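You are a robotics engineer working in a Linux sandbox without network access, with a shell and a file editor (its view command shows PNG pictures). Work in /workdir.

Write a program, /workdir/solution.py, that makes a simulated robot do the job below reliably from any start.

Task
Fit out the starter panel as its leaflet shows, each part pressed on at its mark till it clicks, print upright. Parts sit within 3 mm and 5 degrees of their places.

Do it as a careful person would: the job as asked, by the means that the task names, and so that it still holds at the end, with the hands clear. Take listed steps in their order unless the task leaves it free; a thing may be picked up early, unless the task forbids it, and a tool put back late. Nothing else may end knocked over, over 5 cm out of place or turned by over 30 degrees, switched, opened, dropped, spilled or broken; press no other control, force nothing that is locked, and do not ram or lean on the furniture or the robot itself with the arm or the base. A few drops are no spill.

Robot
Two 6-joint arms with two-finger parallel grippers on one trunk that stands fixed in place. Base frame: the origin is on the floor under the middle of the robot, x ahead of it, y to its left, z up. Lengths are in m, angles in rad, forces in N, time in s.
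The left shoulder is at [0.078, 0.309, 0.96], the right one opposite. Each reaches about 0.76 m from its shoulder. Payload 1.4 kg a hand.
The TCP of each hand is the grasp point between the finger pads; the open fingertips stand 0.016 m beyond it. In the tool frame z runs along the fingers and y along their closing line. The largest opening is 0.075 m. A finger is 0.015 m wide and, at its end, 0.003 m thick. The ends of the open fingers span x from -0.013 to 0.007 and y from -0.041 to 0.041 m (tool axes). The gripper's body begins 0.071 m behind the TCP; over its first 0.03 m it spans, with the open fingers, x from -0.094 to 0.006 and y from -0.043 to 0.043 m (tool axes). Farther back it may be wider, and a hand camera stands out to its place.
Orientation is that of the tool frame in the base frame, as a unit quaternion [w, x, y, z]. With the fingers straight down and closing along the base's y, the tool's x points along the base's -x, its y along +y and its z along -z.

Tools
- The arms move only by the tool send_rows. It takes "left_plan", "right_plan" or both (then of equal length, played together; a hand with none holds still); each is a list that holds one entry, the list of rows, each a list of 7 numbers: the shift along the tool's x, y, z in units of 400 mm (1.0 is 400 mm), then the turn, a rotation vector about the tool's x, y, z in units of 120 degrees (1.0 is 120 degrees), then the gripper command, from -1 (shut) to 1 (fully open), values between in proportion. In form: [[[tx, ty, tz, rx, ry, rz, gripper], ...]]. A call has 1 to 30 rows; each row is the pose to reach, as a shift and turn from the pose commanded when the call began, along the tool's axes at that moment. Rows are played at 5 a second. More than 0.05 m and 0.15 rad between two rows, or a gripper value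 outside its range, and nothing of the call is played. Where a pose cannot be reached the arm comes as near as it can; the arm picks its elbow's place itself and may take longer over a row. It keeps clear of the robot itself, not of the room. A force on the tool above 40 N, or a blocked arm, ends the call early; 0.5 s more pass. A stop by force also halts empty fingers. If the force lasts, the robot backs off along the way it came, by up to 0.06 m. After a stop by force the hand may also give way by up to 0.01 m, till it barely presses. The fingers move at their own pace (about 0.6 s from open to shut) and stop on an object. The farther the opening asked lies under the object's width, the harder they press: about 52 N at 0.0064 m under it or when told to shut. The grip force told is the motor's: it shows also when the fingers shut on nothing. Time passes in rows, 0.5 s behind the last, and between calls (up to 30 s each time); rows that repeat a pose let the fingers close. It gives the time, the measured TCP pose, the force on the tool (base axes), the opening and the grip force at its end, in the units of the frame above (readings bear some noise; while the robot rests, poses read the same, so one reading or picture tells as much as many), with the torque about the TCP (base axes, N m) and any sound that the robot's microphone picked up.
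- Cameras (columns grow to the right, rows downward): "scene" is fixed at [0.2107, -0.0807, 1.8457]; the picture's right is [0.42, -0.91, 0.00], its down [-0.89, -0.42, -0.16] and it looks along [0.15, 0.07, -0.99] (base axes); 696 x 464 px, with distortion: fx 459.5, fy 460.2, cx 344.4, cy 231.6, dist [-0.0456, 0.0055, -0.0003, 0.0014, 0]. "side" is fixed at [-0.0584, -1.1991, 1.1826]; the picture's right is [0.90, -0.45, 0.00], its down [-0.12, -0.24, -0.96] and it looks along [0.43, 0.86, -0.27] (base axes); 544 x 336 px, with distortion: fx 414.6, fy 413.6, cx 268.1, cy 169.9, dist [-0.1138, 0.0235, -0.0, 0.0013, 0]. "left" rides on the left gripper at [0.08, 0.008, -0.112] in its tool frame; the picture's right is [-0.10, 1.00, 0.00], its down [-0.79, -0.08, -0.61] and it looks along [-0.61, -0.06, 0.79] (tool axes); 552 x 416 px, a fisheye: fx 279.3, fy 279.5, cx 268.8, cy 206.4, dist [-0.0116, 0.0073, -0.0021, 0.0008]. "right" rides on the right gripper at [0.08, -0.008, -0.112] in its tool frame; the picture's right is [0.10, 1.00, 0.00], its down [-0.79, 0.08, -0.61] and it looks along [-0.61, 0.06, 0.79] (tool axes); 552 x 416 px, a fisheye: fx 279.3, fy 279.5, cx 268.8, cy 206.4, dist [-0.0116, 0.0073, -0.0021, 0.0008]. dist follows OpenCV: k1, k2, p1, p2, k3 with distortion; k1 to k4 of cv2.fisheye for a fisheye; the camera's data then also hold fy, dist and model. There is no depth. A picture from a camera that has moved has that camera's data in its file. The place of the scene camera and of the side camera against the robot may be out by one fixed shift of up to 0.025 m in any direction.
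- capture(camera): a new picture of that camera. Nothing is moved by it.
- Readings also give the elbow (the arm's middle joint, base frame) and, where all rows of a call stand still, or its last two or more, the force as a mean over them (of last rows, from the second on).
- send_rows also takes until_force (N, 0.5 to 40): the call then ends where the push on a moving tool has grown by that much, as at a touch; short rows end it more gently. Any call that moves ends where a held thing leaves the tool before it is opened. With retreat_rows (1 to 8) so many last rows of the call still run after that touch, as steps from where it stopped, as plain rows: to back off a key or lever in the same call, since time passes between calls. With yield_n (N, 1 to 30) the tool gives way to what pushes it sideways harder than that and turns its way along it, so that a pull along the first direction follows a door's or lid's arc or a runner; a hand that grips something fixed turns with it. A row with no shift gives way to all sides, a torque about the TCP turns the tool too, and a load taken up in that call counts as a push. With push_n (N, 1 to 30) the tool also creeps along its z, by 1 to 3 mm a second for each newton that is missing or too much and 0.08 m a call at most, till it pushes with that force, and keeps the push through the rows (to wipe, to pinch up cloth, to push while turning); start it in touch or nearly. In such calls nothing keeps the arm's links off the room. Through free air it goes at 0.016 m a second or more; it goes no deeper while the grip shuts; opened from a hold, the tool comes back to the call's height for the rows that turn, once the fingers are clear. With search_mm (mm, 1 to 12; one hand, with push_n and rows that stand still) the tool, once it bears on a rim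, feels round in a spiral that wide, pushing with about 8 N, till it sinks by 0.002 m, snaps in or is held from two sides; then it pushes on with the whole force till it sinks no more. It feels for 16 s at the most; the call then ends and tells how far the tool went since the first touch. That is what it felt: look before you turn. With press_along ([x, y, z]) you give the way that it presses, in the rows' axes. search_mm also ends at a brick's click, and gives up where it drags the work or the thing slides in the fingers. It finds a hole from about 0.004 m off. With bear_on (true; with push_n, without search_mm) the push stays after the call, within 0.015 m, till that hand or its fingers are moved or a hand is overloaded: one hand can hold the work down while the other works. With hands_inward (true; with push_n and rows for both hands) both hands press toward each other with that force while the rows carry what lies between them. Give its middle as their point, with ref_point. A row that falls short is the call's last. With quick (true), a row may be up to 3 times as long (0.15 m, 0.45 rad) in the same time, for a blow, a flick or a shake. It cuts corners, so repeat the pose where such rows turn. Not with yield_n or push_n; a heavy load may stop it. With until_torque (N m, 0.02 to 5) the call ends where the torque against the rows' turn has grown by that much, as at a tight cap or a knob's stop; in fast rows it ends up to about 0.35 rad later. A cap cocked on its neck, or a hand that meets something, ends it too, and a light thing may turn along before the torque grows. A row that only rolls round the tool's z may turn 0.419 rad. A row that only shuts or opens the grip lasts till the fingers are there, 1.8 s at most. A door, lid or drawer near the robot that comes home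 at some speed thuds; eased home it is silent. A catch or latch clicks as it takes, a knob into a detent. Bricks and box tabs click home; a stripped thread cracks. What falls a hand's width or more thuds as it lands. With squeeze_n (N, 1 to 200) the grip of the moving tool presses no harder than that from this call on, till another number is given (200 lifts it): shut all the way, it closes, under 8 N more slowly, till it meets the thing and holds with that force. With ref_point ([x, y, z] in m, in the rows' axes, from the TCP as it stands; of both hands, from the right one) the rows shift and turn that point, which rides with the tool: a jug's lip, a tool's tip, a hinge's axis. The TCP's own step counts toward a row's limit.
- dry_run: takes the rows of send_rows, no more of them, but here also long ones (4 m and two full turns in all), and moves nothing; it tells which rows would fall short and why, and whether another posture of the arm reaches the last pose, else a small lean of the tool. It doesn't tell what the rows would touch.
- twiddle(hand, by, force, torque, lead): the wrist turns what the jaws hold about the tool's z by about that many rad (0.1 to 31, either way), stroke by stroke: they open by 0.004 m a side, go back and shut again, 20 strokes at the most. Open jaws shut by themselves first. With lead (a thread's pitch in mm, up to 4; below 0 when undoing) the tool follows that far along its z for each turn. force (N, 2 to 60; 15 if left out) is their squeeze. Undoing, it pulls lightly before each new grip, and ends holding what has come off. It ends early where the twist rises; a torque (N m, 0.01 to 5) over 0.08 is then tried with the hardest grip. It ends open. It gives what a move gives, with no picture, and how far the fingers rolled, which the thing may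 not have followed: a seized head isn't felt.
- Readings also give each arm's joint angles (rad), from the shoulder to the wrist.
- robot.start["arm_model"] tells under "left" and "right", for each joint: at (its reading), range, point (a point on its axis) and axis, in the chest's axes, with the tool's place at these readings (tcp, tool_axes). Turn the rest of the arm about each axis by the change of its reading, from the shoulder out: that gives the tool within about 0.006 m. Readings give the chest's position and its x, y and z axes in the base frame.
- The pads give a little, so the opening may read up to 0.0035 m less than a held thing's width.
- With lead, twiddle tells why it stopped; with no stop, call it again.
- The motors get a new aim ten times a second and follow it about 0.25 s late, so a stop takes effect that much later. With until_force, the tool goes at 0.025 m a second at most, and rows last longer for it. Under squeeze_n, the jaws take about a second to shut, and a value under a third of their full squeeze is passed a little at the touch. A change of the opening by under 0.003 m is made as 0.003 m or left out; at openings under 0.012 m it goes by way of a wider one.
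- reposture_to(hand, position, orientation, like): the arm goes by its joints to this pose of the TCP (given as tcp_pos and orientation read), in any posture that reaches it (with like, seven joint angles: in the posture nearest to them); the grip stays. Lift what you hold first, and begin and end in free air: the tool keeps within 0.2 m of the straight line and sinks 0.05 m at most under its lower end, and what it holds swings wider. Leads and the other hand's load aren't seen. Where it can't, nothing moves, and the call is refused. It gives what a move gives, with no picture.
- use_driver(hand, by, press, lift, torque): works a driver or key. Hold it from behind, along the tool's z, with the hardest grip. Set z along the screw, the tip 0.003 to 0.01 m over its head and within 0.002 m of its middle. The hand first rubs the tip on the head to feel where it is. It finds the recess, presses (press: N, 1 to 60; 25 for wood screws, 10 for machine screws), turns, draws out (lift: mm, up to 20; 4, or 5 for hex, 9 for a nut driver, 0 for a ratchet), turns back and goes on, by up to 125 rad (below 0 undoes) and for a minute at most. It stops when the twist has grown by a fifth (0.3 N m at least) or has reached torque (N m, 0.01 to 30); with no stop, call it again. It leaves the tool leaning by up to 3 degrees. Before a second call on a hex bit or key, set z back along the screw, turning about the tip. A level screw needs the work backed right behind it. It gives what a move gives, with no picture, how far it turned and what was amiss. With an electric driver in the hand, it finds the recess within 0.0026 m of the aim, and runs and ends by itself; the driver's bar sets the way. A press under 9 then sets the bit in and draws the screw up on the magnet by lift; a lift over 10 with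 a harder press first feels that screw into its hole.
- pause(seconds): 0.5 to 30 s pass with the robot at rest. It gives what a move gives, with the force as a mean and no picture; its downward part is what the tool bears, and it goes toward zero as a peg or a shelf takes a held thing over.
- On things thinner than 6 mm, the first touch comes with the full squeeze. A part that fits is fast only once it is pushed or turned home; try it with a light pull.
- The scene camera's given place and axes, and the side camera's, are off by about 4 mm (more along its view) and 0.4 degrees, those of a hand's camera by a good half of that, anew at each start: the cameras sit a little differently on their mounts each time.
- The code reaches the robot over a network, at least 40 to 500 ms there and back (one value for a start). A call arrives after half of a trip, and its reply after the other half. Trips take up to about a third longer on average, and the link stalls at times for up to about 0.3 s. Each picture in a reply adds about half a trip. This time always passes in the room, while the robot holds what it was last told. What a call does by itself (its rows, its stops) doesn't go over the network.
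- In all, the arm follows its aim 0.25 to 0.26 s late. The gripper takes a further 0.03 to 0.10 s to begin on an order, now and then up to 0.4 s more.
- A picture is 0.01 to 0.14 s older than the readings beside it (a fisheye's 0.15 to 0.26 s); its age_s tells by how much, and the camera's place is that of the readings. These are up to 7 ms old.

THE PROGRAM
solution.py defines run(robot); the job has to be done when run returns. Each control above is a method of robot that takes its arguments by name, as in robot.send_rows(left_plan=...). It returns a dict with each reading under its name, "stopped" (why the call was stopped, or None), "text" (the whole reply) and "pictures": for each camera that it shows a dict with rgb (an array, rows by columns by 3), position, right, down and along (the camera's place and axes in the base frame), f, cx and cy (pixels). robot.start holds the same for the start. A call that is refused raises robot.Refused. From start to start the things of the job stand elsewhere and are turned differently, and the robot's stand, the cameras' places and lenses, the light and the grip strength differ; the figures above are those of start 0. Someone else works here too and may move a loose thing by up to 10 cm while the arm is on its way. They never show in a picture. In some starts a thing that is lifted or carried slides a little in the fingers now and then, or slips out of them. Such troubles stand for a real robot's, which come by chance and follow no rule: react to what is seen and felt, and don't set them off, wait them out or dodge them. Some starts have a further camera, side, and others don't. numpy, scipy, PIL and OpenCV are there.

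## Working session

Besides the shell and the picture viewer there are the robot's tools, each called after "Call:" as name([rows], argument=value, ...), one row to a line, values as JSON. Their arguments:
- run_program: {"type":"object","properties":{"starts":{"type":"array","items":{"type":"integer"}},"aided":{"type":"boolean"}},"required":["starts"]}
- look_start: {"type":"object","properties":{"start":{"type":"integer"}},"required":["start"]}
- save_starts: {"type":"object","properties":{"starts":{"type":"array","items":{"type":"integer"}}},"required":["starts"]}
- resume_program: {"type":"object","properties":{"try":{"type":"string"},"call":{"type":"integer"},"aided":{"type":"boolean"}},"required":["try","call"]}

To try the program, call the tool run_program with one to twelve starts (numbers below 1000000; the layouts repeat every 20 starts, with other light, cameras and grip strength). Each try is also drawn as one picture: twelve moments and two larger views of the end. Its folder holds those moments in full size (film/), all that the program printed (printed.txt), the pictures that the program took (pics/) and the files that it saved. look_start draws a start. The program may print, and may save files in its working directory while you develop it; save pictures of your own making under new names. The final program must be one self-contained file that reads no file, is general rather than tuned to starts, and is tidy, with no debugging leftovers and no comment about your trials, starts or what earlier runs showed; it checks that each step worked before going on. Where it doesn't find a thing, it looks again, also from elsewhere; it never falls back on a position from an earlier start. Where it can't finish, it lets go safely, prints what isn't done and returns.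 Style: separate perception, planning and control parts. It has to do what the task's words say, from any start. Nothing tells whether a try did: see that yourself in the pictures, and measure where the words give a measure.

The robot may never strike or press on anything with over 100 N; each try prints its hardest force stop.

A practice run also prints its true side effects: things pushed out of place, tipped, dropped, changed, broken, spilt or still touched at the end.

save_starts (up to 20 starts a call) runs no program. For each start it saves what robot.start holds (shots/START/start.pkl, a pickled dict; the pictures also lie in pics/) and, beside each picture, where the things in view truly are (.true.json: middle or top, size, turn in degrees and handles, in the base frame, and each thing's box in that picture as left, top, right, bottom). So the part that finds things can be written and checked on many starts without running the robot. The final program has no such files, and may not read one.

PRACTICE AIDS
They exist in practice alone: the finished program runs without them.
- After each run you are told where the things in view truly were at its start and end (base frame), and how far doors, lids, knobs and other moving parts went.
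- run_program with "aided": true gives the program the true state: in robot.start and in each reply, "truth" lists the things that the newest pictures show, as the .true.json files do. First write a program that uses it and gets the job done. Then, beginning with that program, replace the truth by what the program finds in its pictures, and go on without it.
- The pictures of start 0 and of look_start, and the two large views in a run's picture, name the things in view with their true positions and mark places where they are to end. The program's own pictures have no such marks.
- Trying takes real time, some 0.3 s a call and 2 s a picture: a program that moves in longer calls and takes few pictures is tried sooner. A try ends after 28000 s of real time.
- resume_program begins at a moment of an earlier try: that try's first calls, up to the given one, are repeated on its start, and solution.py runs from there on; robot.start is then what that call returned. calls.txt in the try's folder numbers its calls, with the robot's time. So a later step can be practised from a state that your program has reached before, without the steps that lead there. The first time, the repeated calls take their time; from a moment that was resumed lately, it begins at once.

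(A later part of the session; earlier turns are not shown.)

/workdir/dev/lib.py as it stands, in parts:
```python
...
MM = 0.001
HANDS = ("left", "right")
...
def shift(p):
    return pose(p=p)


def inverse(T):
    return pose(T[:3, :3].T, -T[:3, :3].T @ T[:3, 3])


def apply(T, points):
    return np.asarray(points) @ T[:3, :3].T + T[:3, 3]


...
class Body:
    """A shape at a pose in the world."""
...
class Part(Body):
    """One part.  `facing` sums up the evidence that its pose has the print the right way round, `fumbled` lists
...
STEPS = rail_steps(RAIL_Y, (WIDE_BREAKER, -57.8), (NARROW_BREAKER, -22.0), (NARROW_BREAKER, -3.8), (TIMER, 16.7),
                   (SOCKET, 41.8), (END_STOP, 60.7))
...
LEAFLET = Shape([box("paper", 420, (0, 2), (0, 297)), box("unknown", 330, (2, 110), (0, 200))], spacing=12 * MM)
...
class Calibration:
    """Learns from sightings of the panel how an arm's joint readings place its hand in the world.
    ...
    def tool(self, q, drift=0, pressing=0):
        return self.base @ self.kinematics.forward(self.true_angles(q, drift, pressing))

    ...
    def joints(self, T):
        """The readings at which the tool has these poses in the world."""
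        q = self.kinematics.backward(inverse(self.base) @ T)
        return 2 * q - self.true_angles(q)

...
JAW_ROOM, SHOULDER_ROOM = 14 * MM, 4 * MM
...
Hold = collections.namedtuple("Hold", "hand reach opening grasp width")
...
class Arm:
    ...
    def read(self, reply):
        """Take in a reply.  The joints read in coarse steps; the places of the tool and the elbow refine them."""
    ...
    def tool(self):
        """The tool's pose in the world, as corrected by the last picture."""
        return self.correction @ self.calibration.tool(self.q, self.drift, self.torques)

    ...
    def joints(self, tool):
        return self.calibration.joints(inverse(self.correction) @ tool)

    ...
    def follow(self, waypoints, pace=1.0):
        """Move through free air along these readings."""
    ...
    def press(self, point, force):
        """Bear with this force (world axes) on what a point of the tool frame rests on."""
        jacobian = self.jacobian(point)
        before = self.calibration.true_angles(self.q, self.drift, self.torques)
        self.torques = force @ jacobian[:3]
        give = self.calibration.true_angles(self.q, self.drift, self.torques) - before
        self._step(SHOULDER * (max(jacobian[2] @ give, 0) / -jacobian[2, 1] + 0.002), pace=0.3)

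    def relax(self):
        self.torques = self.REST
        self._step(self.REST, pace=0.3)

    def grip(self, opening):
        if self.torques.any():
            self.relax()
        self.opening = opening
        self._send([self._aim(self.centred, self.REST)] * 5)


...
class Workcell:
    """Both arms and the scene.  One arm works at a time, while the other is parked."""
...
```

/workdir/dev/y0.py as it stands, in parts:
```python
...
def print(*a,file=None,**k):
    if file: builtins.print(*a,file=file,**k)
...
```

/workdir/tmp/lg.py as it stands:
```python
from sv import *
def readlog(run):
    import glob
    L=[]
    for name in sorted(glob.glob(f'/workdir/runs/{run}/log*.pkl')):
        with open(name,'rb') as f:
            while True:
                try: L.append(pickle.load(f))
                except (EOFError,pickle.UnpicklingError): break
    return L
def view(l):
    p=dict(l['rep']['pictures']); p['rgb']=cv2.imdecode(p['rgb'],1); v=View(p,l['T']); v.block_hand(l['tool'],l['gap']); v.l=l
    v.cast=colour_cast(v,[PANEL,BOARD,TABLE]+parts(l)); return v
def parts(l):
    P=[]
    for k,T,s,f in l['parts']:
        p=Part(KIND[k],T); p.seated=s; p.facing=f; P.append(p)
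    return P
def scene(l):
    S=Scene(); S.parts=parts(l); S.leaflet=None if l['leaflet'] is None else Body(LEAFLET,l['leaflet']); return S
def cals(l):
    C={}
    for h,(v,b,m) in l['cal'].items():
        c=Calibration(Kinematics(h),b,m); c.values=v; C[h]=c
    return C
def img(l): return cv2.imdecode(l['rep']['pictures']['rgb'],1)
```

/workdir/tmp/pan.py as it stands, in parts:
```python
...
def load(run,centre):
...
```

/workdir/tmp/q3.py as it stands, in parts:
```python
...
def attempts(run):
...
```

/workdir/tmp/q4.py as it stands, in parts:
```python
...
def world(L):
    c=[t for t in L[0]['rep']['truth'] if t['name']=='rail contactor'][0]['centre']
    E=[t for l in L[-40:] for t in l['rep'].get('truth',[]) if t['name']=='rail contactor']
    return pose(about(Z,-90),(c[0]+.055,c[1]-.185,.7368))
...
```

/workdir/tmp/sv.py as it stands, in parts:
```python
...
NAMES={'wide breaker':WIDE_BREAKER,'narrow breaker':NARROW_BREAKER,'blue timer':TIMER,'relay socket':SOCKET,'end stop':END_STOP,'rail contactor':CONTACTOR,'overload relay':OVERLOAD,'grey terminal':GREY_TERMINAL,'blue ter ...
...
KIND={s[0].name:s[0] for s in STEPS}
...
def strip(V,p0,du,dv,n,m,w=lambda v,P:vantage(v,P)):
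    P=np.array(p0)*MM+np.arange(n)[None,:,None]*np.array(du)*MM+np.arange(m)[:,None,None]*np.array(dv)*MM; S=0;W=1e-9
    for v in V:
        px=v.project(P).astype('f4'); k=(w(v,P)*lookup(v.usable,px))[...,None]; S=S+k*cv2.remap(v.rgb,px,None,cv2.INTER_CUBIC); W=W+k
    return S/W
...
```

```bash
cd /workdir/tmp && cat > t2.py <<'E'
from lg import *
import q3,q4
for s in sys.argv[1:]:
    L=readlog(s); W=q4.world(L); print(s)
    for a in q3.attempts('../runs/'+s):
        st=STEPS[a['step']]
        if a['step']==16: continue
        n=a['n']; o=[]
        for l in L[n:n+18]:
            r=l['rep']; tr=[t for t in r.get('truth',[]) if NAMES.get(t['name']) is st.kind]
            if not tr: continue
            d,t=min([(apply(inverse(W),t['centre'])-apply(st.seat,st.kind.shape.middle),t) for t in tr],key=lambda x:np.linalg.norm(x[0][:2]))
            h={'L':'left','R':'right'}[a['hand']]
            if 'T' in l and l['n']>n: break
            if 'T' in l: continue
            o.append('%.0f@%.0f%s'%(d[2]*1000+.3,r[h+'_wrist_force'][2],'*'+r['heard'] if r.get('heard') else ''))
        print('%2d%s'%(a['step'],a['hand']),n,' '.join(o),'| x%.1f t%s'%(d[0]*1000,t.get('tilt')),'ok' if a['ok'] else 'no')
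E
python t2.py 016_start63 016_start54 016_start55 016_start59
```

```text
016_start63
 0L 115 7@-0 7@-4 7@-2 4@9 2@14 0@21*snap 0@0 0@-2 0@-4 | x-0.2 t1 ok
 1L 157 7@2 7@-2 7@-2 5@9 2@17 0@23*snap 0@1 0@0 0@-3 | x-0.0 t1 ok
 2L 197 8@2 7@-1 7@-1 4@10 0@16*snap 0@2 0@-0 0@-4 | x0.8 t1 ok
 3L 289 7@2 7@-1 7@-1 4@10 -0@16*snap -0@0 -0@0 -0@-4 | x0.3 t2 ok
 4L 326 8@2 7@-0 7@-1 1@11 1@17 0@24*snap 0@2 0@-1 0@-4 | x0.2 t0 ok
 5R 391 11@3 7@4 7@-0 7@0 4@12 -0@18*snap -0@2 -0@-0 -0@-4 | x0.3 t0 ok
 6L 419 7@1 7@-4 7@-4 6@9 4@14 1@18*snap 1@-1 1@-0 1@-3 | x-0.2 t1 ok
 7R 467 8@0 8@1 8@-2 8@-2 1@11 1@17 1@23 1@28 1@2 | x3.2 t1 no
 7R 493 8@1 8@-2 8@-2 6@10 3@16 1@22*snap 1@-0 1@0 1@-4 | x-0.8 t1 ok
 8L 545 7@4 7@0 7@-0 5@12 3@17 0@23*snap 0@3 0@-1 0@-2 | x-0.9 t1 ok
 9L 620 6@4 6@0 6@-0 4@11 0@16*snap 0@2 0@-1 0@-4 | x-0.5 t2 ok
10L 690 7@3 7@0 7@0 0@9*snap 0@2 0@-0 0@-3 | x-1.1 t1 ok
11L 762 5@2 5@-0 5@2 0@11 0@18 0@25 0@30 0@3 | x-1.7 t1 no
11L 783 7@2 6@-0*pop 6@-0 4@10 0@16*snap 0@0 0@-1 0@-4 | x-1.7 t1 ok
12L 856 4@1 4@1 4@-1 0@9 0@19 0@24 0@29 0@3 | x-1.3 t1 ok
13L 936 8@2 8@-1 8@-1 -0@8 -0@18 -0@25 -0@30 -0@4 | x-2.6 t1 no
13L 956 8@4 8@-1 8@-1 4@10 -0@17*snap -0@2 -0@-1 -0@-4 | x-0.6 t1 ok
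14R 998 5@1 5@-1 5@-0 5@12 5@19 5@24 5@28 5@2 | x1.8 t0 no
14R 1026 6@2 6@-1 6@-0 5@13 5@18 5@23 5@29 5@3 | x2.8 t1 no
14R 1044 7@1 5@3 5@-2 5@0 5@13 5@18 5@24 5@30 5@4 | x2.8 t2 no
14R 1069 7@2 1@1 1@-1 1@-0 1@12 1@18 -0@23*snap -0@2 -0@-2 -0@-4 | x-0.2 t0 ok
15L 1126 7@1 7@0 7@1 7@11 7@18 7@23 7@29 7@4 | x-3.8 t0 no
15L 1149 12@3 9@3 7@-2 8@-0 5@11 5@17 2@23 2@30 2@4 | x-0.8 t2 ok
016_start54
 0L 120 7@0 7@-4 7@-4 5@8 2@14 0@21*snap 0@0 0@-0 0@-3 | x-0.2 t0 ok
 1L 152 7@1 6@-2 6@-1 4@11 0@16*snap 0@0 0@0 0@-3 | x0.0 t1 ok
 2L 181 8@1 7@-1 7@-0 5@12 2@17 0@24*snap 0@2 0@-0 0@-4 | x-0.2 t1 ok
 3L 216 7@1 6@-4 6@-2 3@12 -0@18*snap -0@0 -0@-0 -0@-4 | x-0.7 t0 ok
 4L 249 9@2 6@2 6@-1 6@1 6@12 6@19 6@23 6@28 6@2 | x1.2 t1 no
 4L 278 9@1 1@2 1@-1 1@-0 1@13 0@19*snap 0@2 0@-0 0@-4 | x0.2 t0 ok
 5R 365 6@2 6@-1 6@-1 2@10 -0@18*snap 1@1 1@-1 1@-4 | x0.3 t1 ok
 6L 395 7@1 7@-2 7@-3 5@9 3@14 -0@20*snap -0@-0 -0@-0 -0@-4 | x-0.2 t0 ok
 7R 432 9@0 7@2 7@-2 7@-3 5@9 3@15 1@21*snap 1@-0 1@-1 1@-4 | x0.2 t1 ok
 8L 511 8@3 8@1 8@1 4@11 0@16*snap 0@2 0@-1 0@-4 | x0.1 t1 ok
 9L 586 8@3 7@-1 7@-1 5@12 3@17 0@24*snap 0@2 0@0 0@-4 | x0.5 t1 ok
10L 663 6@3 6@0 6@1 4@12 2@18 0@24*snap 0@2 0@1 0@-4 | x-0.1 t2 ok
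11L 715 7@4 7@-0 7@-0 5@12 1@16*snap 0@1 0@0 0@-3 | x-1.7 t1 ok
12L 765 5@2 5@0 5@-0 5@12 0@16*snap 0@1 0@-0 0@-3 | x-1.3 t0 ok
13L 837 9@3 6@3 6@-0 6@-0 1@11*snap 1@2 1@-1 1@-3 | x-1.6 t1 ok
14R 864 3@-0 4@-1 4@1 1@10 -0@16*snap -0@1 -0@-1 -0@-3 | x-0.2 t0 ok
15L 930 7@2 7@3 7@-0 7@0 6@12 2@17 -0@23*snap -0@0 -0@-1 -0@-4 | x-0.8 t0 ok
016_start55
 0L 162 7@-0 6@-4 8@-3 5@10 1@15*snap 1@-4 1@-1 1@-2 | x0.8 t2 ok
 1R 219 4@2 5@-2 5@-1 3@12 0@19*snap 0@-1 0@-1 0@-3 | x1.0 t0 ok
 2R 284 6@2 8@-1 7@-2 0@11 0@18 0@24 0@28 0@2 | x5.8 t0 no
 2R 307 6@2 6@2 6@-2 6@-1 4@12 0@18*snap 0@-2 0@-1 0@-4 | x1.8 t2 ok
 3R 437 8@1 7@2 5@-2 5@-1 3@13 -0@17*snap -0@-0 -0@-0 -0@-4 | x1.3 t1 ok
 4R 492 7@2 8@-1 8@-0 0@12 0@-1 | x6.2 t2 no
 4R 520 3@1 1@-1 1@-1 1@14 0@20*snap 0@0 0@-0 | x-0.8 t0 ok
 5R 553 11@3 9@2 10@-0 9@1 -0@14 -0@20 -0@26 -0@31 -0@1 | x5.3 t0 no
 5R 584 10@3 11@-2 10@1 1@13 -0@20 -0@26 -0@31 -0@2 | x3.3 t0 no
 5R 605 11@2 7@2 8@-2 8@1 7@14 7@19 6@25 6@30 6@1 | x1.3 t3 no
 5R 628 11@3 7@3 7@-1 7@-1 -0@13*snap -0@0 -0@-1 -0@-3 | x-0.7 t1 ok
 6L 665 7@-1 7@-4 7@-4 4@9 2@14 -0@23*snap -0@0 -0@-0 -0@-4 | x-0.2 t0 ok
 7R 725 8@-0 8@-3 8@-2 5@10 3@16 1@22*snap 1@-0 1@0 1@-3 | x0.2 t1 ok
 8L 783 7@3 7@-1 6@0 4@11 0@18*snap 0@-0 0@-1 0@-4 | x0.1 t2 ok
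 9L 873 7@2 7@3 7@-1 7@-0 4@12 2@18 0@24*snap 0@1 0@-0 0@-4 | x-0.5 t1 ok
10L 952 8@3 7@-1 7@-0 4@13 0@17*snap 0@-1 0@-1 0@-2 | x-1.1 t1 ok
11R 1033 7@3 7@-1 7@-0 5@12 2@16 0@22*snap 0@2 0@-1 0@-3 | x-0.7 t1 ok
12R 1105 7@4 7@-0 7@0 4@12 0@18*snap 0@1 0@-1 0@-4 | x-1.3 t1 ok
13R 1194 7@3 7@-1 7@-0 4@12 -0@17*snap -0@1 -0@-0 -0@-4 | x-0.6 t0 ok
14L 1266 6@3 5@-1 6@-1 1@12 -0@18*snap -0@0 -0@-1 -0@-4 | x-0.2 t0 ok
15R 1315 6@3 6@4 7@-1 7@-1 7@14 7@18 7@24 7@30 7@2 | x-2.8 t1 no
15R 1349 7@4 7@4 7@0 7@-0 7@14 7@18 7@24 7@30 7@2 | x0.2 t2 no
15R 1379 6@4 6@5 7@-1 7@-1 6@13 1@17*snap -0@0 -0@0 -0@-3 | x-0.8 t0 ok
016_start59
 0R 154 6@-2 6@-3 6@-3 4@10 2@15 0@20*snap 0@0 0@-1 0@-4 | x0.8 t1 ok
 1L 186 7@3 7@-0 10@-0 9@-1 5@10 2@16 0@21*snap 0@-3 0@0 0@-3 | x0.0 t0 ok
 2L 217 7@-1 7@-2 8@-1 6@10 6@18 6@23 6@29 6@2 | x-0.2 t1 no
 2L 250 9@2 6@2 7@-2 7@-2 5@10 0@15*snap 0@0 0@-0 0@-4 | x-0.2 t1 ok
 3L 386 10@1 6@1 9@-0 9@0 4@11 -0@18*snap -0@-0 -0@-1 -0@-1 | x-0.7 t1 ok
 4R 467 6@2 7@-1 6@-2 0@10 0@19 0@25 0@27 0@4 | x5.2 t1 no
 4R 484 6@2 6@-0 6@-0 1@11 1@18 0@24*snap 0@2 0@0 0@-3 | x0.2 t0 ok
 5R 549 8@4 8@-2 8@-1 4@11 -0@17*snap -0@3 -0@0 -0@-4 | x0.3 t1 ok
 6L 587 7@-0 7@-3 7@-3 5@8 2@15 1@20*snap 1@-0 1@0 1@-3 | x-0.2 t1 ok
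 7R 647 9@0 7@-3 7@-3 6@9 3@14 1@20*snap 1@1 1@-2 1@-3 | x0.2 t1 ok
 8L 711 7@2 7@-1 7@-1 5@12 2@18 0@24*snap 0@1 0@-1 0@-4 | x1.1 t1 ok
 9L 775 7@3 7@0 7@0 4@11 4@0 | x2.5 t1 no
 9L 800 8@2 7@0 7@-1 5@12 2@18 0@24*snap 0@2 0@-1 0@-3 | x0.5 t0 ok
10R 864 7@4 7@-1 7@-2 0@10 0@0 | x5.9 t2 no
10R 887 7@3 7@-0 7@-2 5@11 3@16 0@21*snap 0@2 0@-2 0@-4 | x-0.1 t1 ok
11L 961 8@3 8@-1 8@-1 6@11 6@18 6@24 6@29 6@3 | x0.3 t1 no
11L 987 8@2 8@3 8@-1 8@-1 5@12 2@17 0@24*snap 0@1 0@-1 0@-3 | x-0.7 t0 ok
12R 1053 7@4 7@-1 7@-1 4@11 1@16 0@24*snap 0@3 0@0 0@-5 | x-0.3 t0 ok
13R 1115 7@5 7@-0 7@0 4@10 1@13*snap 1@1 1@-2 1@-4 | x-0.6 t1 ok
14R 1147 4@1 4@-2 3@-0 1@10 1@17 -0@23*snap -0@2 -0@-1 -0@-4 | x-1.2 t0 ok
15R 1178 7@4 7@5 7@-1 7@-1 6@13 1@17 -0@23*snap -0@3 -0@0 -0@-3 | x-1.8 t2 ok
```

```bash
cd /workdir && ls -d runs/01[2-6]*/ | while read d; do n=$(grep -c "pull" $d/out.txt); p=$(grep -c "'pop" $d/out.txt); l=$(ls $d/log*.pkl 2>/dev/null | wc -l); echo "$d pull $n pop $p logs $l"; done; ls dev; df -h /workdir | tail -1
```

```text
runs/012_start22/ pull 0 pop 0 logs 1
runs/012_start4/ pull 0 pop 0 logs 1
runs/013_start20/ pull 0 pop 0 logs 1
runs/013_start22/ pull 0 pop 0 logs 0
runs/013_start37/ pull 0 pop 1 logs 0
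runs/013_start4/ pull 0 pop 0 logs 1
runs/014_start40/ pull 0 pop 0 logs 0
runs/014_start41/ pull 0 pop 0 logs 1
runs/014_start42/ pull 0 pop 0 logs 1
runs/014_start43/ pull 0 pop 0 logs 0
runs/014_start44/ pull 0 pop 1 logs 1
runs/014_start45/ pull 0 pop 0 logs 1
runs/014_start46/ pull 0 pop 0 logs 1
runs/014_start47/ pull 0 pop 0 logs 1
runs/014_start48/ pull 0 pop 0 logs 0
runs/014_start49/ pull 0 pop 0 logs 0
runs/015_start42/ pull 0 pop 0 logs 1
runs/015_start44/ pull 0 pop 0 logs 1
runs/015_start45/ pull 0 pop 1 logs 1
runs/015_start46/ pull 0 pop 0 logs 1
runs/015_start48/ pull 0 pop 0 logs 2
runs/015_start49/ pull 0 pop 0 logs 2
runs/015_start50/ pull 0 pop 0 logs 1
runs/015_start51/ pull 0 pop 0 logs 1
runs/015_start52/ pull 0 pop 0 logs 2
runs/015_start53/ pull 0 pop 0 logs 1
runs/016_start54/ pull 0 pop 0 logs 1
runs/016_start55/ pull 2 pop 0 logs 2
runs/016_start56/ pull 1 pop 0 logs 2
runs/016_start57/ pull 5 pop 0 logs 2
runs/016_start58/ pull 0 pop 0 logs 2
runs/016_start59/ pull 0 pop 0 logs 2
runs/016_start60/ pull 0 pop 0 logs 2
runs/016_start63/ pull 7 pop 1 logs 2
runs/016_start65/ pull 0 pop 0 logs 2
runs/016_start68/ pull 2 pop 0 logs 1
runs/016_start71/ pull 0 pop 0 logs 2
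runs/016_start73/ pull 0 pop 0 logs 2
base0.py
build.sh
data.py
e1.py
e2.py
e3.py
lib.py
libn.py
mk.sh
mont.py
show.py
x0.py
x1.py
x2.py
x3.py
x4.py
y0.py
y1.py
z1.py
z2.py
/dev/vda        252G  5.1G   77G   7% /
```

```bash
cd /workdir/tmp && cat > t3.py <<'E'
from lg import *
import q3,q4
for s in sys.argv[1:]:
    s=s.strip('/').split('/')[-1]
    L=readlog(s)
    if not L: continue
    W=q4.world(L)
    for a in q3.attempts('../runs/'+s):
        st=STEPS[a['step']]
        if a['step']==16: continue
        n=a['n']; o=[]; pics=0; best=None; snap=False;pop=False
        for l in L[n:n+24]:
            r=l['rep']; tr=[t for t in r.get('truth',[]) if NAMES.get(t['name']) is st.kind]
            snap|=str(r.get('heard')).find('snap')>=0 and not pop and pics<2; pop|='pop' in str(r.get('heard'))
            if 'T' in l and l['n']>n: pics+=1; o.append('pic')
            if pics>1: break
            if not tr or 'T' in l: continue
            d,t=min([(apply(inverse(W),t['centre'])-apply(st.seat,st.kind.shape.middle),t) for t in tr],key=lambda x:np.linalg.norm(x[0][:2]))
            h={'L':'left','R':'right'}[a['hand']]
            if best is None or r[h+'_wrist_force'][2]>best[0]: best=(r[h+'_wrist_force'][2],d*1000,t)
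            o.append('%.0f@%.0f%s'%(d[2]*1000+.3,r[h+'_wrist_force'][2],'*'+r['heard'] if r.get('heard') else ''))
        if best and (not snap and abs(best[1][0])<2.5 and abs(best[1][1])<2.5 and best[1][2]<3 or pop): print(s[2:],'%2d%s'%(a['step'],a['hand']),n,' '.join(o),'|',best[1].round(1),best[2].get('tilt'),best[2]['yaw'],'ok' if a['ok'] else 'no')
E
python t3.py ../runs/01[3-6]*/
```

```text
4_start44 12R 885 7@4 7@-1 7@-1 3@14 0@17 0@23 0@31 52@-4 pic 17@4 pic | [  1.7  -0.0  -0.3] 0 90.0 no
4_start44 12R 995 7@3 7@0 7@-0 3@14 0@16 0@22 0@30 51@-4 pic 18@3 pic | [  1.7  -0.0  -0.3] 1 90.0 no
4_start44 12R 1028 8@3 8@-0 7@-0 4@13 0@15 0@26 0@31 51@-4 pic 17@2 pic | [  1.7  -0.0  -0.3] 1 90.0 no
4_start44 12R 1043 6@3 7@-0 7@-0 3@13 0@18 0@23 0@31 51@-4 51@-0 101@-4 pic 43@2 2@2 1@-2 pic | [  1.7  -0.0  -0.3] 0 90.0 no
4_start44 12R 1100 7@4 7@-0 8@-1 3@13 0@16 0@23 0@28 51@-4 pic 17@4 pic | [  1.7  -0.0  -0.3] 1 90.0 no
4_start44 12R 1130 8@3 8@0 8@1 3@12 0@19 0@24 0@32 51@-5 pic 17@4 pic | [  1.7  -0.0  -0.3] 1 90.0 no
4_start46  3L 317 9@1 9@3 10@-2 11@-0 5@9 2@16 64@-3 pic 16@-1 15@-2 pic | [  0.3  -0.0   1.7] 1 -90.0 no
5_start44 11R 552 4@4 4@-0 4@-0 2@14 0@20 0@24 0@30 pic 45@-5 pic | [  2.3  -0.0  -0.3] 0 -90.0 no
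5_start45  7R 393 9@1 8@-1 8@-3 4@9 2@16 pic 9@-20 pic | [ -0.8  -0.0   1.4] 0 -90.0 no
5_start45 10R 827 5@3 6@-1 5@-1 0@11 0@18 0@25 0@30 pic 48@-3 pic | [ -0.1  -2.0  -0.3] 1 -90.0 no
5_start45 10R 894 5@3 4@-1 3@-1 0@12 0@20 0@24 0@30 pic 49@-2 pic | [ -1.1  -0.0  -0.3] 1 -91.0 no
5_start51  4L 420 4@1 5@-1 8@-1 1@13 pic 48@-3 pic | [ -0.8  -1.0   0.8] 3 -89.0 no
5_start51  5R 561 11@2 7@4 7@-1 7@-0 2@13 2@18 2@24 2@28 pic 56@-2 pic | [ -0.7  -0.0   1.6] 0 90.0 no
5_start51  5R 587 8@3 8@-0 8@0 2@12 2@18 2@23 2@28 pic 56@-2 pic | [ -0.7  -0.0   1.6] 1 90.0 no
5_start53 10R 434 7@5 8@-0 8@-0 3@14 0@19 0@24 0@5 0@1 0@1 51@-4 pic 0@-2 0@4 pic | [  1.9  -0.0  -0.3] 1 -91.0 noTraceback (most recent call last):
  File "/workdir/tmp/t3.py", line 20, in <module>
    if best is None or r[h+'_wrist_force'][2]>best[0]: best=(r[h+'_wrist_force'][2],d*1000,t)
                       ~^^^^^^^^^^^^^^^^^^
KeyError: 'left_wrist_force'
```

```bash
cd /workdir/tmp && sed -i "s/            if best is None or r\[h/            if h+'_wrist_force' not in r: print('NOFORCE',l['n'],l['kind'],list(r)[:20]); continue\n            if best is None or r[h/" t3.py && python t3.py ../runs/016*/ | cut -c1-330
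```

```text
NOFORCE 164 capture ['stopped', 'taken', 'truth', 'pictures']
NOFORCE 640 capture ['stopped', 'taken', 'truth', 'pictures']
NOFORCE 765 capture ['stopped', 'taken', 'truth', 'pictures']
6_start57 11L 865 7@2 6@-0 6@-0 0@9 0@17 0@25 0@29 0@1 pic 13@-5 51@-2 pic | [ -1.7  -0.0  -0.3] 0 90.0 no
6_start57 12L 954 6@1 6@-0 6@1 5@12 0@16 0@24 0@30 0@2 pic 12@-5 51@-4 pic | [ -1.3  -0.0  -0.3] 0 91.0 no
6_start57 13L 1071 8@3 8@0 8@-0 4@10 -0@17 -0@25 -0@28 -0@4 pic 13@-4 50@-2 pic | [ -1.6  -0.0  -0.4] 0 90.0 no
6_start57 13L 1111 10@4 5@3 5@0 5@-0 -0@10 -0@17 -0@23 -0@29 -0@3 pic 12@-5 51@-4 pic | [ -1.6  -0.0  -0.4] 0 90.0 no
NOFORCE 1225 capture ['stopped', 'taken', 'truth', 'pictures']
NOFORCE 518 capture ['stopped', 'taken', 'truth', 'pictures']
NOFORCE 561 capture ['stopped', 'taken', 'truth', 'pictures']
NOFORCE 479 capture ['stopped', 'taken', 'truth', 'pictures']
6_start63 11L 762 5@2 5@-0 5@2 0@11 0@18 0@25 0@30 0@3 pic 13@-4 50@-3 pic | [ -1.7  -0.0  -0.3] 1 90.0 no
6_start63 11L 783 7@2 6@-0*pop 6@-0 4@10 0@16*snap 0@0 0@-1 0@-4 pic 0@-3 0@-3 0@-3 0@-2 pic | [ -1.7  -0.0  -0.3] 1 90.0 ok
6_start63 12L 856 4@1 4@1 4@-1 0@9 0@19 0@24 0@29 0@3 pic 2@-10 2@-15 2@-4 2@-1 2@-3 pic | [ -1.3  -0.0  -0.3] 1 90.0 ok
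NOFORCE 1084 capture ['stopped', 'taken', 'truth', 'pictures']
6_start63 15L 1149 12@3 9@3 7@-2 8@-0 5@11 5@17 2@23 2@30 2@4 pic 2@-9 2@-13 2@-3 2@-1 2@-3 pic | [ -0.8   0.0   1.5] 2 90.0 ok
NOFORCE 847 capture ['stopped', 'taken', 'truth', 'pictures']
NOFORCE 623 capture ['stopped', 'taken', 'truth', 'pictures']
NOFORCE 620 capture ['stopped', 'taken', 'truth', 'pictures']
NOFORCE 926 capture ['stopped', 'taken', 'truth', 'pictures']
```

```bash
cd /workdir && cat dev/mk.sh dev/build.sh; cat src/f_calibration.py | head -120; ls runs/016_start68; sed -n 455,470p runs/016_start68/calls.txt | cut -c1-150; cat tmp/sv.py | head -30
```

```text
#!/bin/bash
cd /workdir; bash dev/build.sh; (echo "import os; os.environ['OPENBLAS_NUM_THREADS']='1'"; cat dev/lib.py; for f in "$@"; do cat dev/$f.py; done) > solution.py; python -m py_compile solution.py
#!/bin/bash
cd /workdir; cat src/[a-z]_*.py > dev/lib.py; (cat dev/lib.py; echo; echo "def note(*a,**k): pass") > dev/libn.py


# =============================================================================
# Perception: where the panel is, and where the arms truly are
# =============================================================================

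def camera_pose(picture):
    return pose(turn(rotvec(np.c_[picture["right"], picture["down"], picture["along"]])), picture["position"])


def contrast_maps(rgb, usable, cell):
    """Local contrast in brightness and in warmth of colour, for a map with cells of this size."""
    level = np.log(rgb.astype(np.float32) + 15)
    usable = usable.astype(np.float32)
    maps = []
    for values, reach in ((0.6 * level.mean(2), 0.02), (level[..., 0] - level[..., 2], 0.05)):
        mean = cv2.GaussianBlur(values * usable, (0, 0), reach / cell)
        mean /= cv2.GaussianBlur(usable, (0, 0), reach / cell) + 1e-6
        maps.append(np.clip(values - mean, -0.3, 0.3) * usable)
    return np.dstack(maps)


def search_panel(view, reach, heights, yaws, cell):
    """The pose at which the panel on its board matches a view best, by the pattern seen from above."""
    def grid(half):
        return np.dstack(np.meshgrid(np.arange(-half, half + 1), np.arange(-half, half + 1), [0])) * cell

    half, slack = int(0.42 / cell), int(reach / cell)
    eye = 100 * Z
    paints = cast([PANEL, BOARD, TABLE], eye, unit(grid(half).reshape(-1, 3) - eye))[1]
    pattern = PAINT_RGB[paints].reshape(2 * half + 1, -1, 3)
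    pattern = contrast_maps(pattern, np.ones(pattern.shape[:2]), cell)
    best = (0.0, pose())
    for height in heights:
        pixels = view.project(grid(half + slack) + height * Z).astype(np.float32)
        usable = lookup(view.usable, pixels)
        seen = contrast_maps(cv2.remap(cv2.blur(view.rgb, (3, 3)), pixels, None, cv2.INTER_LINEAR), usable, cell)
        for yaw in yaws:
            turned = cv2.warpAffine(pattern, cv2.getRotationMatrix2D((half, half), -float(yaw), 1), pattern.shape[:2])
            _, score, _, place = cv2.minMaxLoc(cv2.matchTemplate(seen, turned, cv2.TM_CCORR) / (turned ** 2).sum())
            if score > best[0]:
                best = (score, pose(about(Z, yaw), (*(np.array(place) - slack) * cell, height)))
    return best[1]


def find_fingertips(views, mount):
    """Where the open fingers' tips are in the camera's frame: they are dark in all of the views."""
    view = views[0]
    silhouette = np.percentile([v.rgb.max(2) for v in views], 85, axis=0)
    pixels = []
    for tip in Calibration.FINGERTIPS:
        u, v = view.project(apply(view.T @ inverse(mount), tip)).round().astype(int)
        window = cv2.resize(silhouette[v - 20:v + 20, u - 20:u + 20], None, fx=4, fy=4)
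        _, labels = cv2.connectedComponents((window < np.percentile(window, [3, 70]).mean()).astype(np.uint8))
        rows, columns = np.nonzero(labels == np.bincount(labels[-1], minlength=2)[1:].argmax() + 1)
        end = rows < rows.min() + 16
        pixels.append((np.array([columns[end].mean(), rows[end].mean()]) - 81.5) / 4 + (u, v))
    to_tool = mount[:3, :3] @ view.T[:3, :3].T
    rays = view.rays(pixels) @ to_tool.T
    rays /= rays[:, 2:]
    tips = mount[:3, 3] + rays * np.ptp(Calibration.FINGERTIPS[:, 1]) / np.ptp(rays[:, 1])
    if np.abs(tips - Calibration.FINGERTIPS).max() < 9 * MM:
        return apply(inverse(mount), tips)
    return None


class Calibration:
    """Learns from sightings of the panel how an arm's joint readings place its hand in the world.

    The unknowns, six of each: the robot's place, the joints' zeros, the camera's seat on the hand, the
    joints' sag under weight and their play."""

    USUAL = np.r_[np.zeros(18), 0.0007, 0.0007, 0.0005, 0.01, 0.009, 0.01, 0.0018, 0.0005, 0.0005, 0.0018, 0.0018, 0.0015]
    SIGMA = np.r_[0.02, 0.02, 0.02, 0.005, 0.008, 0.02, 0.015, 0.012, 0.012, 0.04, 0.03, 0.045, [0.003] * 3, [0.005] * 3,
                  1e-4, 4e-4, 6e-4, 0.004, 0.004, 0.004, [0.001] * 6]
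    NOISE = np.diag([0.6 * MM] * 3 + [0.003] * 3) ** 2
    FINGERTIPS = np.array([(5, -39, 15.5), (5, 39, 15.5)]) * MM

    def __init__(self, kinematics, base, mount):
        self.kinematics, self.first_base, self.first_mount = kinematics, base, mount
        self.base, self.mount = base, mount
        self.values, self.covariance = self.prior = self.USUAL, np.diag(self.SIGMA ** 2)
        self.sightings, self.fingertips = [], None

    def _loads(self, q, drift, pressing=0):
        torques = self.kinematics.weight_torques(q) - pressing
        resting = np.tanh(torques / 0.08)
        return torques, resting - (1 - np.abs(resting)) * drift

    def true_angles(self, q, drift=0, pressing=0):
        """`drift` tells for each joint (-1 to 1) which way it last moved, `pressing` its torque on what the hand touches."""
        torques, play = self._loads(q, drift, pressing)
        return q + self.values[6:12] + self.values[18:24] * torques + self.values[24:] * play

    def tool(self, q, drift=0, pressing=0):
        return self.base @ self.kinematics.forward(self.true_angles(q, drift, pressing))

    def jacobian(self, q, point):
        """As the kinematics', in the world's axes."""
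        return np.kron(np.eye(2), self.base[:3, :3]) @ self.kinematics.jacobian(self.true_angles(q), point)

    def joints(self, T):
        """The readings at which the tool has these poses in the world."""
        q = self.kinematics.backward(inverse(self.base) @ T)
        return 2 * q - self.true_angles(q)

    def _sensitivity(self, q, drift):
        """Camera poses for a batch of readings, and their twists (own axes) for a change of each unknown."""
        cameras = self.tool(q, drift) @ self.mount
        to_camera = np.zeros((len(q), 6, 6))
        to_camera[:, :3, :3] = to_camera[:, 3:, 3:] = np.swapaxes(cameras[:, :3, :3], 1, 2)
        by_base = np.tile(np.eye(6), (len(q), 1, 1))
        by_mount = by_base.copy()
        by_base[:, :3, 3:] = np.cross(cameras[:, None, :3, 3], np.eye(3))
        by_joint = to_camera @ self.jacobian(q, self.mount[:3, 3])
        torques, play = self._loads(q, drift)
        return cameras, np.concatenate(
            [to_camera @ by_base, by_joint, by_mount, by_joint * torques[:, None], by_joint * play[:, None]], 2)

    def doubt(self, q):
calls.txt
film
film.png
log00.pkl
out.txt
pics
printed.txt
solution.py
455 900.9 s send_rows
456 902.2 s send_rows
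457 907.1 s send_rows
458 912.0 s send_rows
459 913.9 s send_rows
460 915.4 s send_rows
461 916.9 s send_rows
462 918.4 s send_rows
463 921.0 s send_rows
464 921.4 s capture
465 924.4 s send_rows
466 926.5 s send_rows
467 928.1 s send_rows
468 930.0 s send_rows
469 932.3 s send_rows
470 932.7 s capture
import os; os.environ['OPENBLAS_NUM_THREADS']='1'
import sys,pickle,time; sys.path[:0]=['/workdir/dev','/workdir/tmp']
from libn import *
from data import mont
np.set_printoptions(suppress=True,linewidth=200,precision=2)
NAMES={'wide breaker':WIDE_BREAKER,'narrow breaker':NARROW_BREAKER,'blue timer':TIMER,'relay socket':SOCKET,'end stop':END_STOP,'rail contactor':CONTACTOR,'overload relay':OVERLOAD,'grey terminal':GREY_TERMINAL,'blue terminal':BLUE_TERMINAL,'green terminal':GREEN_TERMINAL,'orange relay':RELAY,'black contact block':CONTACT_BLOCK}
def load(run):
    L=pickle.load(open(f'/workdir/runs/{run}/log.pkl','rb')); V=[]
    for l in L:
        if l['kind']=='cap' and 'T' in l:
            v=View(l['rep']['pictures'][l['cam']],l['T'] if l['match']>.42 else l['T0']); v.block_hand(l['tool'] if l['match']>.42 else l['T0']@inverse(l['T'])@l['tool'],l['prev'][l['cam']+'_finger_gap']); v.l=l
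            if l['match']>.42 or l['tag']!='cal': V.append(v)
    tr=L[0]['rep']['truth']; c=[t for t in tr if t['name']=='rail contactor'][0]['centre']
    W=pose(about(Z,-90),(c[0]+.055,c[1]-.185,.733))
    return V,[(NAMES[t['name']],apply(inverse(W),t['centre']),t) for t in tr],L
def overlay(v,bodies,others=(),crop=None,scale=2):
    o=Outline(v,bodies,others); uv=v.project(o.points)
    if crop is None:
        c=v.project(bodies[0].middle).astype(int); crop=(c[0]-70,c[1]-70,140,140)
    x,y,w,h=crop
    im=cv2.warpAffine(v.rgb.clip(0,255).astype('u1'),np.array([[scale,0,-x*scale],[0,scale,-y*scale]],float),(int(w*scale),int(h*scale)),flags=cv2.INTER_CUBIC)
    for u in (uv-(x,y))*scale: cv2.circle(im,tuple((u*8).round().astype(int)),6,(255,0,255),-1,cv2.LINE_AA,3)
    return im
KIND={s[0].name:s[0] for s in STEPS}
def gt(run):
    B=[]
    for n,T,m in pickle.load(open('/workdir/tmp/gt.pkl','rb'))[run]:
        b=Body(KIND[n].shape,T); b.kind=KIND[n]; B.append(b)
    return B
RUNS=sorted(r for r in os.listdir('/workdir/runs') if r.startswith('009'))
```

```bash
cd /workdir && cat > dev/r0.py <<'E'

# ---- dev resume
import pickle,glob
np.set_printoptions(suppress=True,linewidth=200,precision=1)
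def note(*a,**k): pass
def readlog(run):
    L=[]
    for name in sorted(glob.glob(f'/workdir/runs/{run}/log*.pkl')):
        with open(name,'rb') as f:
            while True:
                try: L.append(pickle.load(f))
                except (EOFError,pickle.UnpicklingError): break
    return L
class Rec:
    def __init__(s,r): s.r=r; s.start=r.start; s.Refused=r.Refused; s.last=r.start; s.heard=[]
    def __getattr__(s,n):
        def f(**k):
            rep=getattr(s.r,n)(**k)
            if n!='capture': s.last=rep
            if rep.get('heard') or rep.get('stopped'): s.heard.append((rep.get('heard'),rep.get('stopped')))
            return rep
        return f
def restore(robot,run,n):
    L=pickle.load(open(f'/workdir/tmp/res_{run}_{n}.pkl','rb')); l=[x for x in L if 'T' in x][-1]; KIND={s.kind.name:s.kind for s in STEPS}
    cell=Workcell(robot)
    for h,(v,b,m) in l['cal'].items():
        c=Calibration(cell.arms[h].kinematics,b,m); v=v.copy(); v[:6]=0; v[12:18]=0; c.values=v; c.covariance=c.covariance*.01; c.prior=(v,c.covariance); cell.arms[h].calibration=c
    for k,T,s,f in l['parts']:
        p=Part(KIND[k],T); p.seated=s; p.facing=f; cell.scene.parts.append(p)
    cell.scene.leaflet=Body(LEAFLET,l['leaflet']); a=cell.arm=cell.arms[l['cam']]
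    a.correction=l['tool']@inverse(a.calibration.tool(l['q'],l['drift'],l['torques']))
    if l['load'] is not None:
        cell.load=cell.scene.parts[l['load']]; g=inverse(l.get('held_T',cell.load.T))@l['tool']; cell.hold=Hold(a.hand,g,a.gap+JAW_ROOM,g,a.gap); a.opening=0; a.burden=cell.load.kind.weight
    e=[x.get('follow') or x.get('nudge') for x in L if 'follow' in x or 'nudge' in x][-1]; a.aim=e[3]
    if L[-1]['tq'] is not None: a.torques=L[-1]['tq']
    return cell
def run(robot):
    exec(open('/workdir/tmp/exp.py').read(),dict(globals(),robot=Rec(robot)))
E
cat > tmp/mkres.py <<'E'
from lg import *
L=readlog(sys.argv[1])
for n in map(int,sys.argv[2:]):
    o=[{k:v for k,v in l.items() if k!='rep'} for l in L[n-30:n+1]]; pickle.dump(o,open(f'res_{sys.argv[1]}_{n}.pkl','wb'))
E
cd tmp; python mkres.py 016_start68 463 458; python mkres.py 016_start63 864 859 1158 1153
cat > exp.py <<'E'
cell=restore(robot,'016_start68',463); arm=cell.arm; name='rail contactor'
def show(tag):
    t=[t for t in robot.last.get('truth',[]) if t['name']==name]
    print(tag,t and (np.array(t[0]['centre'])*1000,t[0]['yaw'],t[0].get('tilt')),'F',robot.last[arm.hand+'_wrist_force'],'M',robot.last[arm.hand+'_wrist_torque'],robot.heard); robot.heard.clear()
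show('start'); print([t for t in robot.last.get('truth',[]) if t['name']==name])
for f in [(0,0,-15),(0,0,-25),(0,0,-31),(0,0,-31),(0,0,-35),(0,3,-31),(0,-3,-31),(3,0,-31),(-3,0,-31)]:
    arm.press(cell.foot,np.array(f,float)); show(f)
arm.relax(); show('relax'); start=arm.tool
for h in (8,15,22,28,35):
    arm.follow([arm.joints(shift(h*MM*Z)@start)],.15); show('pull %d'%h)
arm.follow([arm.joints(start)],.15); show('back')
arm.relax(); show('relax')
E
cd ..; bash dev/mk.sh r0
```

```text
(no output)
```

Call:
resume_program(try="016_start68", call=463, aided=true)

```text
start 68: the program ran to its end; ended at 955 s after 17 calls; force stops 0; side effects: sp contactor is still touched; picture: runs/017_start68/film.png
truly, at the start (base frame, m): wide breaker middle [0.551, 0.195, 0.752], turned 0.0 degrees; narrow breaker middle [0.458, 0.325, 0.766], turned -90.0 degrees; narrow breaker middle [0.338, 0.325, 0.766], turned -90.0 degrees; blue timer middle [0.458, 0.268, 0.764], turned -90.0 degrees; relay socket middle [0.267, 0.381, 0.74], turned -4.0 degrees; end stop middle [0.236, 0.015, 0.734], turned -29.0 degrees; rail contactor middle [0.384, 0.156, 0.751], turned -42.0 degrees; overload relay middle [0.47, -0.422, 0.742], turned 113.0 degrees; grey terminal middle [0.39, -0.158, 0.735], turned 175.0 degrees; grey terminal middle [0.383, -0.265, 0.75], turned -90.0 degrees; grey terminal middle [0.242, -0.265, 0.735], turned 19.0 degrees; blue terminal middle [0.383, -0.315, 0.75], turned -90.0 degrees; green terminal middle [0.383, -0.215, 0.75], turned -90.0 degrees; end stop middle [0.25, -0.171, 0.734], turned 59.0 degrees; orange relay middle [0.473, -0.325, 0.749], turned -90.0 degrees; black contact block middle [0.5, -0.175,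 0.745], turned 24.0 degrees
truly, at the end (base frame, m): wide breaker middle [0.465, 0.059, 0.774], turned -90.0 degrees; narrow breaker middle [0.465, 0.005, 0.774], turned -90.0 degrees; narrow breaker middle [0.465, 0.023, 0.774], turned -90.0 degrees; blue timer middle [0.465, -0.015, 0.772], turned -91.0 degrees; relay socket middle [0.465, -0.041, 0.752], turned -90.0 degrees; end stop middle [0.356, 0.284, 0.734], turned 0.0 degrees; rail contactor middle [0.321, 0.062, 0.78], turned -90.0 degrees; overload relay middle [0.47, -0.422, 0.742], turned 113.0 degrees; grey terminal middle [0.39, -0.158, 0.735], turned -152.0 degrees; grey terminal middle [0.383, -0.265, 0.75], turned -90.0 degrees; grey terminal middle [0.242, -0.264, 0.735], turned 14.0 degrees; blue terminal middle [0.383, -0.315, 0.75], turned -90.0 degrees; green terminal middle [0.383, -0.215, 0.75], turned -90.0 degrees; end stop middle [0.465, -0.062, 0.753], turned -90.0 degrees; orange relay middle [0.473, -0.325, 0.749], turned -90.0 degrees; black contact block middle [0.5, -0.174, 0.745], turned 24.0 degrees
start (array([321.,  62., 778.]), -90.0, 0) F [0.3, -2.1, 1.0] M [0.21, -0.3, -0.06] []
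[{'name': 'rail contactor', 'centre': [0.321, 0.062, 0.778], 'size': [0.045, 0.076, 0.079], 'yaw': -90.0, 'tilt': 0, 'foot_top_z': [0.738, 0.818]}]
(0, 0, -15) (array([321.,  62., 778.]), -90.0, 0) F [-5.7, -7.7, 13.5] M [0.04, 0.03, 0.03] []
(0, 0, -25) (array([321.,  62., 778.]), -90.0, 0) F [3.4, 3.1, 22.9] M [-0.07, 0.14, 0.0] []
(0, 0, -31) (array([321.,  62., 778.]), -90.0, 0) F [-5.8, -5.8, 28.2] M [0.19, -0.04, -0.11] []
(0, 0, -31) (array([321.,  62., 778.]), -90.0, 0) F [-4.9, -5.6, 28.5] M [0.2, -0.07, -0.11] []
(0, 0, -35) (array([321.,  62., 778.]), -90.0, 0) F [1.4, 1.1, 30.8] M [0.15, 0.08, -0.1] []
(0, 3, -31) (array([321.,  62., 778.]), -90.0, 0) F [1.2, 2.1, 29.0] M [-0.11, 0.41, -0.02] []
(0, -3, -31) (array([321.,  62., 778.]), -90.0, 0) F [5.7, 2.4, 28.0] M [0.0, 0.11, -0.02] []
(3, 0, -31) (array([321.,  62., 778.]), -90.0, 0) F [3.7, 5.2, 28.5] M [0.09, 0.21, -0.04] []
(-3, 0, -31) (array([321.,  62., 778.]), -90.0, 0) F [-1.3, -4.4, 28.6] M [-0.02, 0.09, -0.07] []
relax (array([321.,  62., 778.]), -90.0, 0) F [2.0, -0.8, 0.4] M [0.31, -0.32, 0.0] []
pull 8 (array([321.,  62., 778.]), -90.0, 0) F [4.9, 5.5, -7.6] M [0.31, -0.11, -0.07] []
pull 15 (array([321.,  62., 778.]), -90.0, 0) F [4.5, 3.3, -10.5] M [0.33, -0.06, -0.01] []
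pull 22 (array([321.,  62., 778.]), -90.0, 0) F [-8.0, -7.4, -13.7] M [0.4, 0.23, -0.05] []
pull 28 (array([321.,  62., 778.]), -90.0, 0) F [-11.1, -10.4, -15.8] M [0.42, 0.07, -0.12] []
pull 35 (array([321.,  62., 783.]), -90.0, 1) F [-13.8, -13.3, -18.2] M [0.4, 0.04, -0.22] []
back (array([321.,  62., 780.]), -90.0, 0) F [10.0, 8.7, 2.0] M [-0.19, -0.5, -0.07] []
relax (array([321.,  62., 780.]), -90.0, 0) F [-0.7, -1.0, -1.9] M [-0.05, -0.2, 0.01] []
```

```bash
cd /workdir/tmp && cat > t1.py <<'E'
from lg import *
import q4
np.set_printoptions(precision=1,formatter={'float':lambda x:'%5.1f'%x})
L=readlog(sys.argv[1]); a=int(sys.argv[2]); b=int(sys.argv[3]); last=[]; W=q4.world(L)
for l in L[a:b]:
    r=l['rep']; F=[r.get(h+'_wrist_force') for h in HANDS]; e=l.get('follow') or l.get('nudge'); 
    if e: hand=e[0]
    o=[]
    for t in r.get('truth',[]):
        p=apply(inverse(W),t['centre'])*1000
        if abs(p[0])>110 or abs(p[1])>130: continue
        cur=(t['name'],tuple(t['centre']),t.get('yaw'),t.get('tilt'))
        if cur not in last:
            last=[x for x in last if not(x[0]==cur[0] and np.linalg.norm(np.subtract(x[1],cur[1])[:2])<.008)]+[cur]; o.append('%s %s %s/%s'%(t['name'][:6],p,t['yaw'],t.get('tilt')))
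    if o or r.get('heard'): print(l['n'],l['kind'][:3],*o,r.get('heard',''),r.get(hand+'_wrist_force','') if e else '')
E
python t1.py 016_start63 758 792 | cut -c1-420; grep -n "'pop" ../runs/01[345]*/out.txt | cut -c1-150
```

```text
758 sen wide b [-58.0  72.0  37.2] -90.0/0 narrow [-23.0  72.0  37.2] -90.0/0 narrow [ -4.0  72.0  37.2] -90.0/0 blue t [ 16.0  72.0  35.2] -90.0/0 relay  [ 41.0  72.0  15.2] 90.0/0 rail c [-62.0 -72.0  39.2] -90.0/0 overlo [-17.0 -71.0  37.2] -90.0/1 grey t [ 37.0 -72.0  21.2] 90.0/1 grey t [ 24.0 -72.0  21.2] -90.0/1 grey t [ 12.0 -72.0  21.2] 90.0/1 blue t [ 51.0 -71.0  37.2] 90.0/1 end st [ 61.0  72.0  16.2] -91.
760 sen blue t [ 52.0 -70.0  34.2] 89.0/0  [-0.8, 0.5, 1.3]
761 sen blue t [ 51.0 -71.0  31.2] 90.0/1  [-3.3, 1.5, 1.5]
762 cap blue t [ 51.0 -71.0  32.2] 90.0/1  
763 sen blue t [ 49.0 -72.0  26.2] 90.0/1  [-4.1, 3.6, 2.4]
766 sen blue t [ 49.0 -72.0  21.2] 90.0/1  [-0.1, -2.2, 11.1]
772 sen blue t [ 49.0 -72.0  34.2] 90.0/1  [-1.4, 0.0, -4.0]
773 sen blue t [ 58.0 -71.0  71.2] 91.0/0  [-0.7, 2.2, -3.0]
775 sen blue t [ 52.0 -73.0  39.2] 90.0/0  [-0.9, -0.6, 2.4]
776 cap blue t [ 52.0 -72.0  39.2] 90.0/0  
777 sen blue t [ 49.0 -71.0  33.2] 90.0/1  [-1.0, -1.7, 2.5]
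780 sen blue t [ 49.0 -70.0  33.2] 89.0/1  [-0.4, -1.3, -0.2]
781 sen blue t [ 49.0 -71.0  33.2] 90.0/1  [0.2, -1.1, -0.5]
784 sen grey t [ 36.0 -72.0  21.2] 90.0/1 blue t [ 49.0 -71.0  28.2] 90.0/1  [-2.9, 2.2, 2.0]
785 sen grey t [ 36.0 -72.0  21.2] 90.0/0 grey t [ 24.0 -72.0  21.2] -90.0/0 blue t [ 50.0 -72.0  27.2] 90.0/1 pop 
787 sen blue t [ 50.0 -72.0  25.2] 90.0/1  [-2.3, 2.1, 10.5]
788 sen blue t [ 49.0 -72.0  21.2] 90.0/1 snap [-2.4, 0.3, 15.5]
../runs/013_start37/out.txt:339:   !! 676 {'heard': 'pop'} None
../runs/014_start44/out.txt:639:   !! 1314 {'heard': 'pop'} None
../runs/015_start45/out.txt:157:   !! 407 {'heard': 'pop'} None
```

```bash
cd /workdir/tmp && cat > exp.py <<'E'
cell=restore(robot,'016_start63',864); arm=cell.arm; name='green terminal'
def show(tag):
    t=[t for t in robot.last.get('truth',[]) if 'terminal' in t['name']]
    t.sort(key=lambda t:-t['centre'][1])
    print(tag,*['%s%d,%d/%d'%(x['name'][:4],*np.round(np.array(x['centre'][1:])*1000),x.get('tilt')) for x in t],'Fz',robot.last[arm.hand+'_wrist_force'][2],robot.heard or ''); robot.heard.clear()
def pull(hs):
    start=arm.tool
    for h in hs:
        arm.follow([arm.joints(shift(h*MM*Z)@start)],.15); show('pull %d'%h)
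    arm.relax(); show('relax')
show('start'); T0=arm.tool
pull((4,8,12,15,22))
for f in (4,8,12,20,31):
    arm.press(cell.foot,-f*Z); show('press %d'%f)
arm.relax(); show('relax')
pull((4,8,12,15,22,28))
arm.grip(arm.gap+JAW_ROOM); show('open')
for dx in (-12.2,-24.6-12.4,-24.6):
    arm.follow([arm.joints(shift(.04*Z)@arm.tool)],.35)
    T=shift(dx*MM*X)@T0
    arm.follow([arm.joints(shift(.04*Z)@T)],.35)
    break
E

```

```text
(no output)
```

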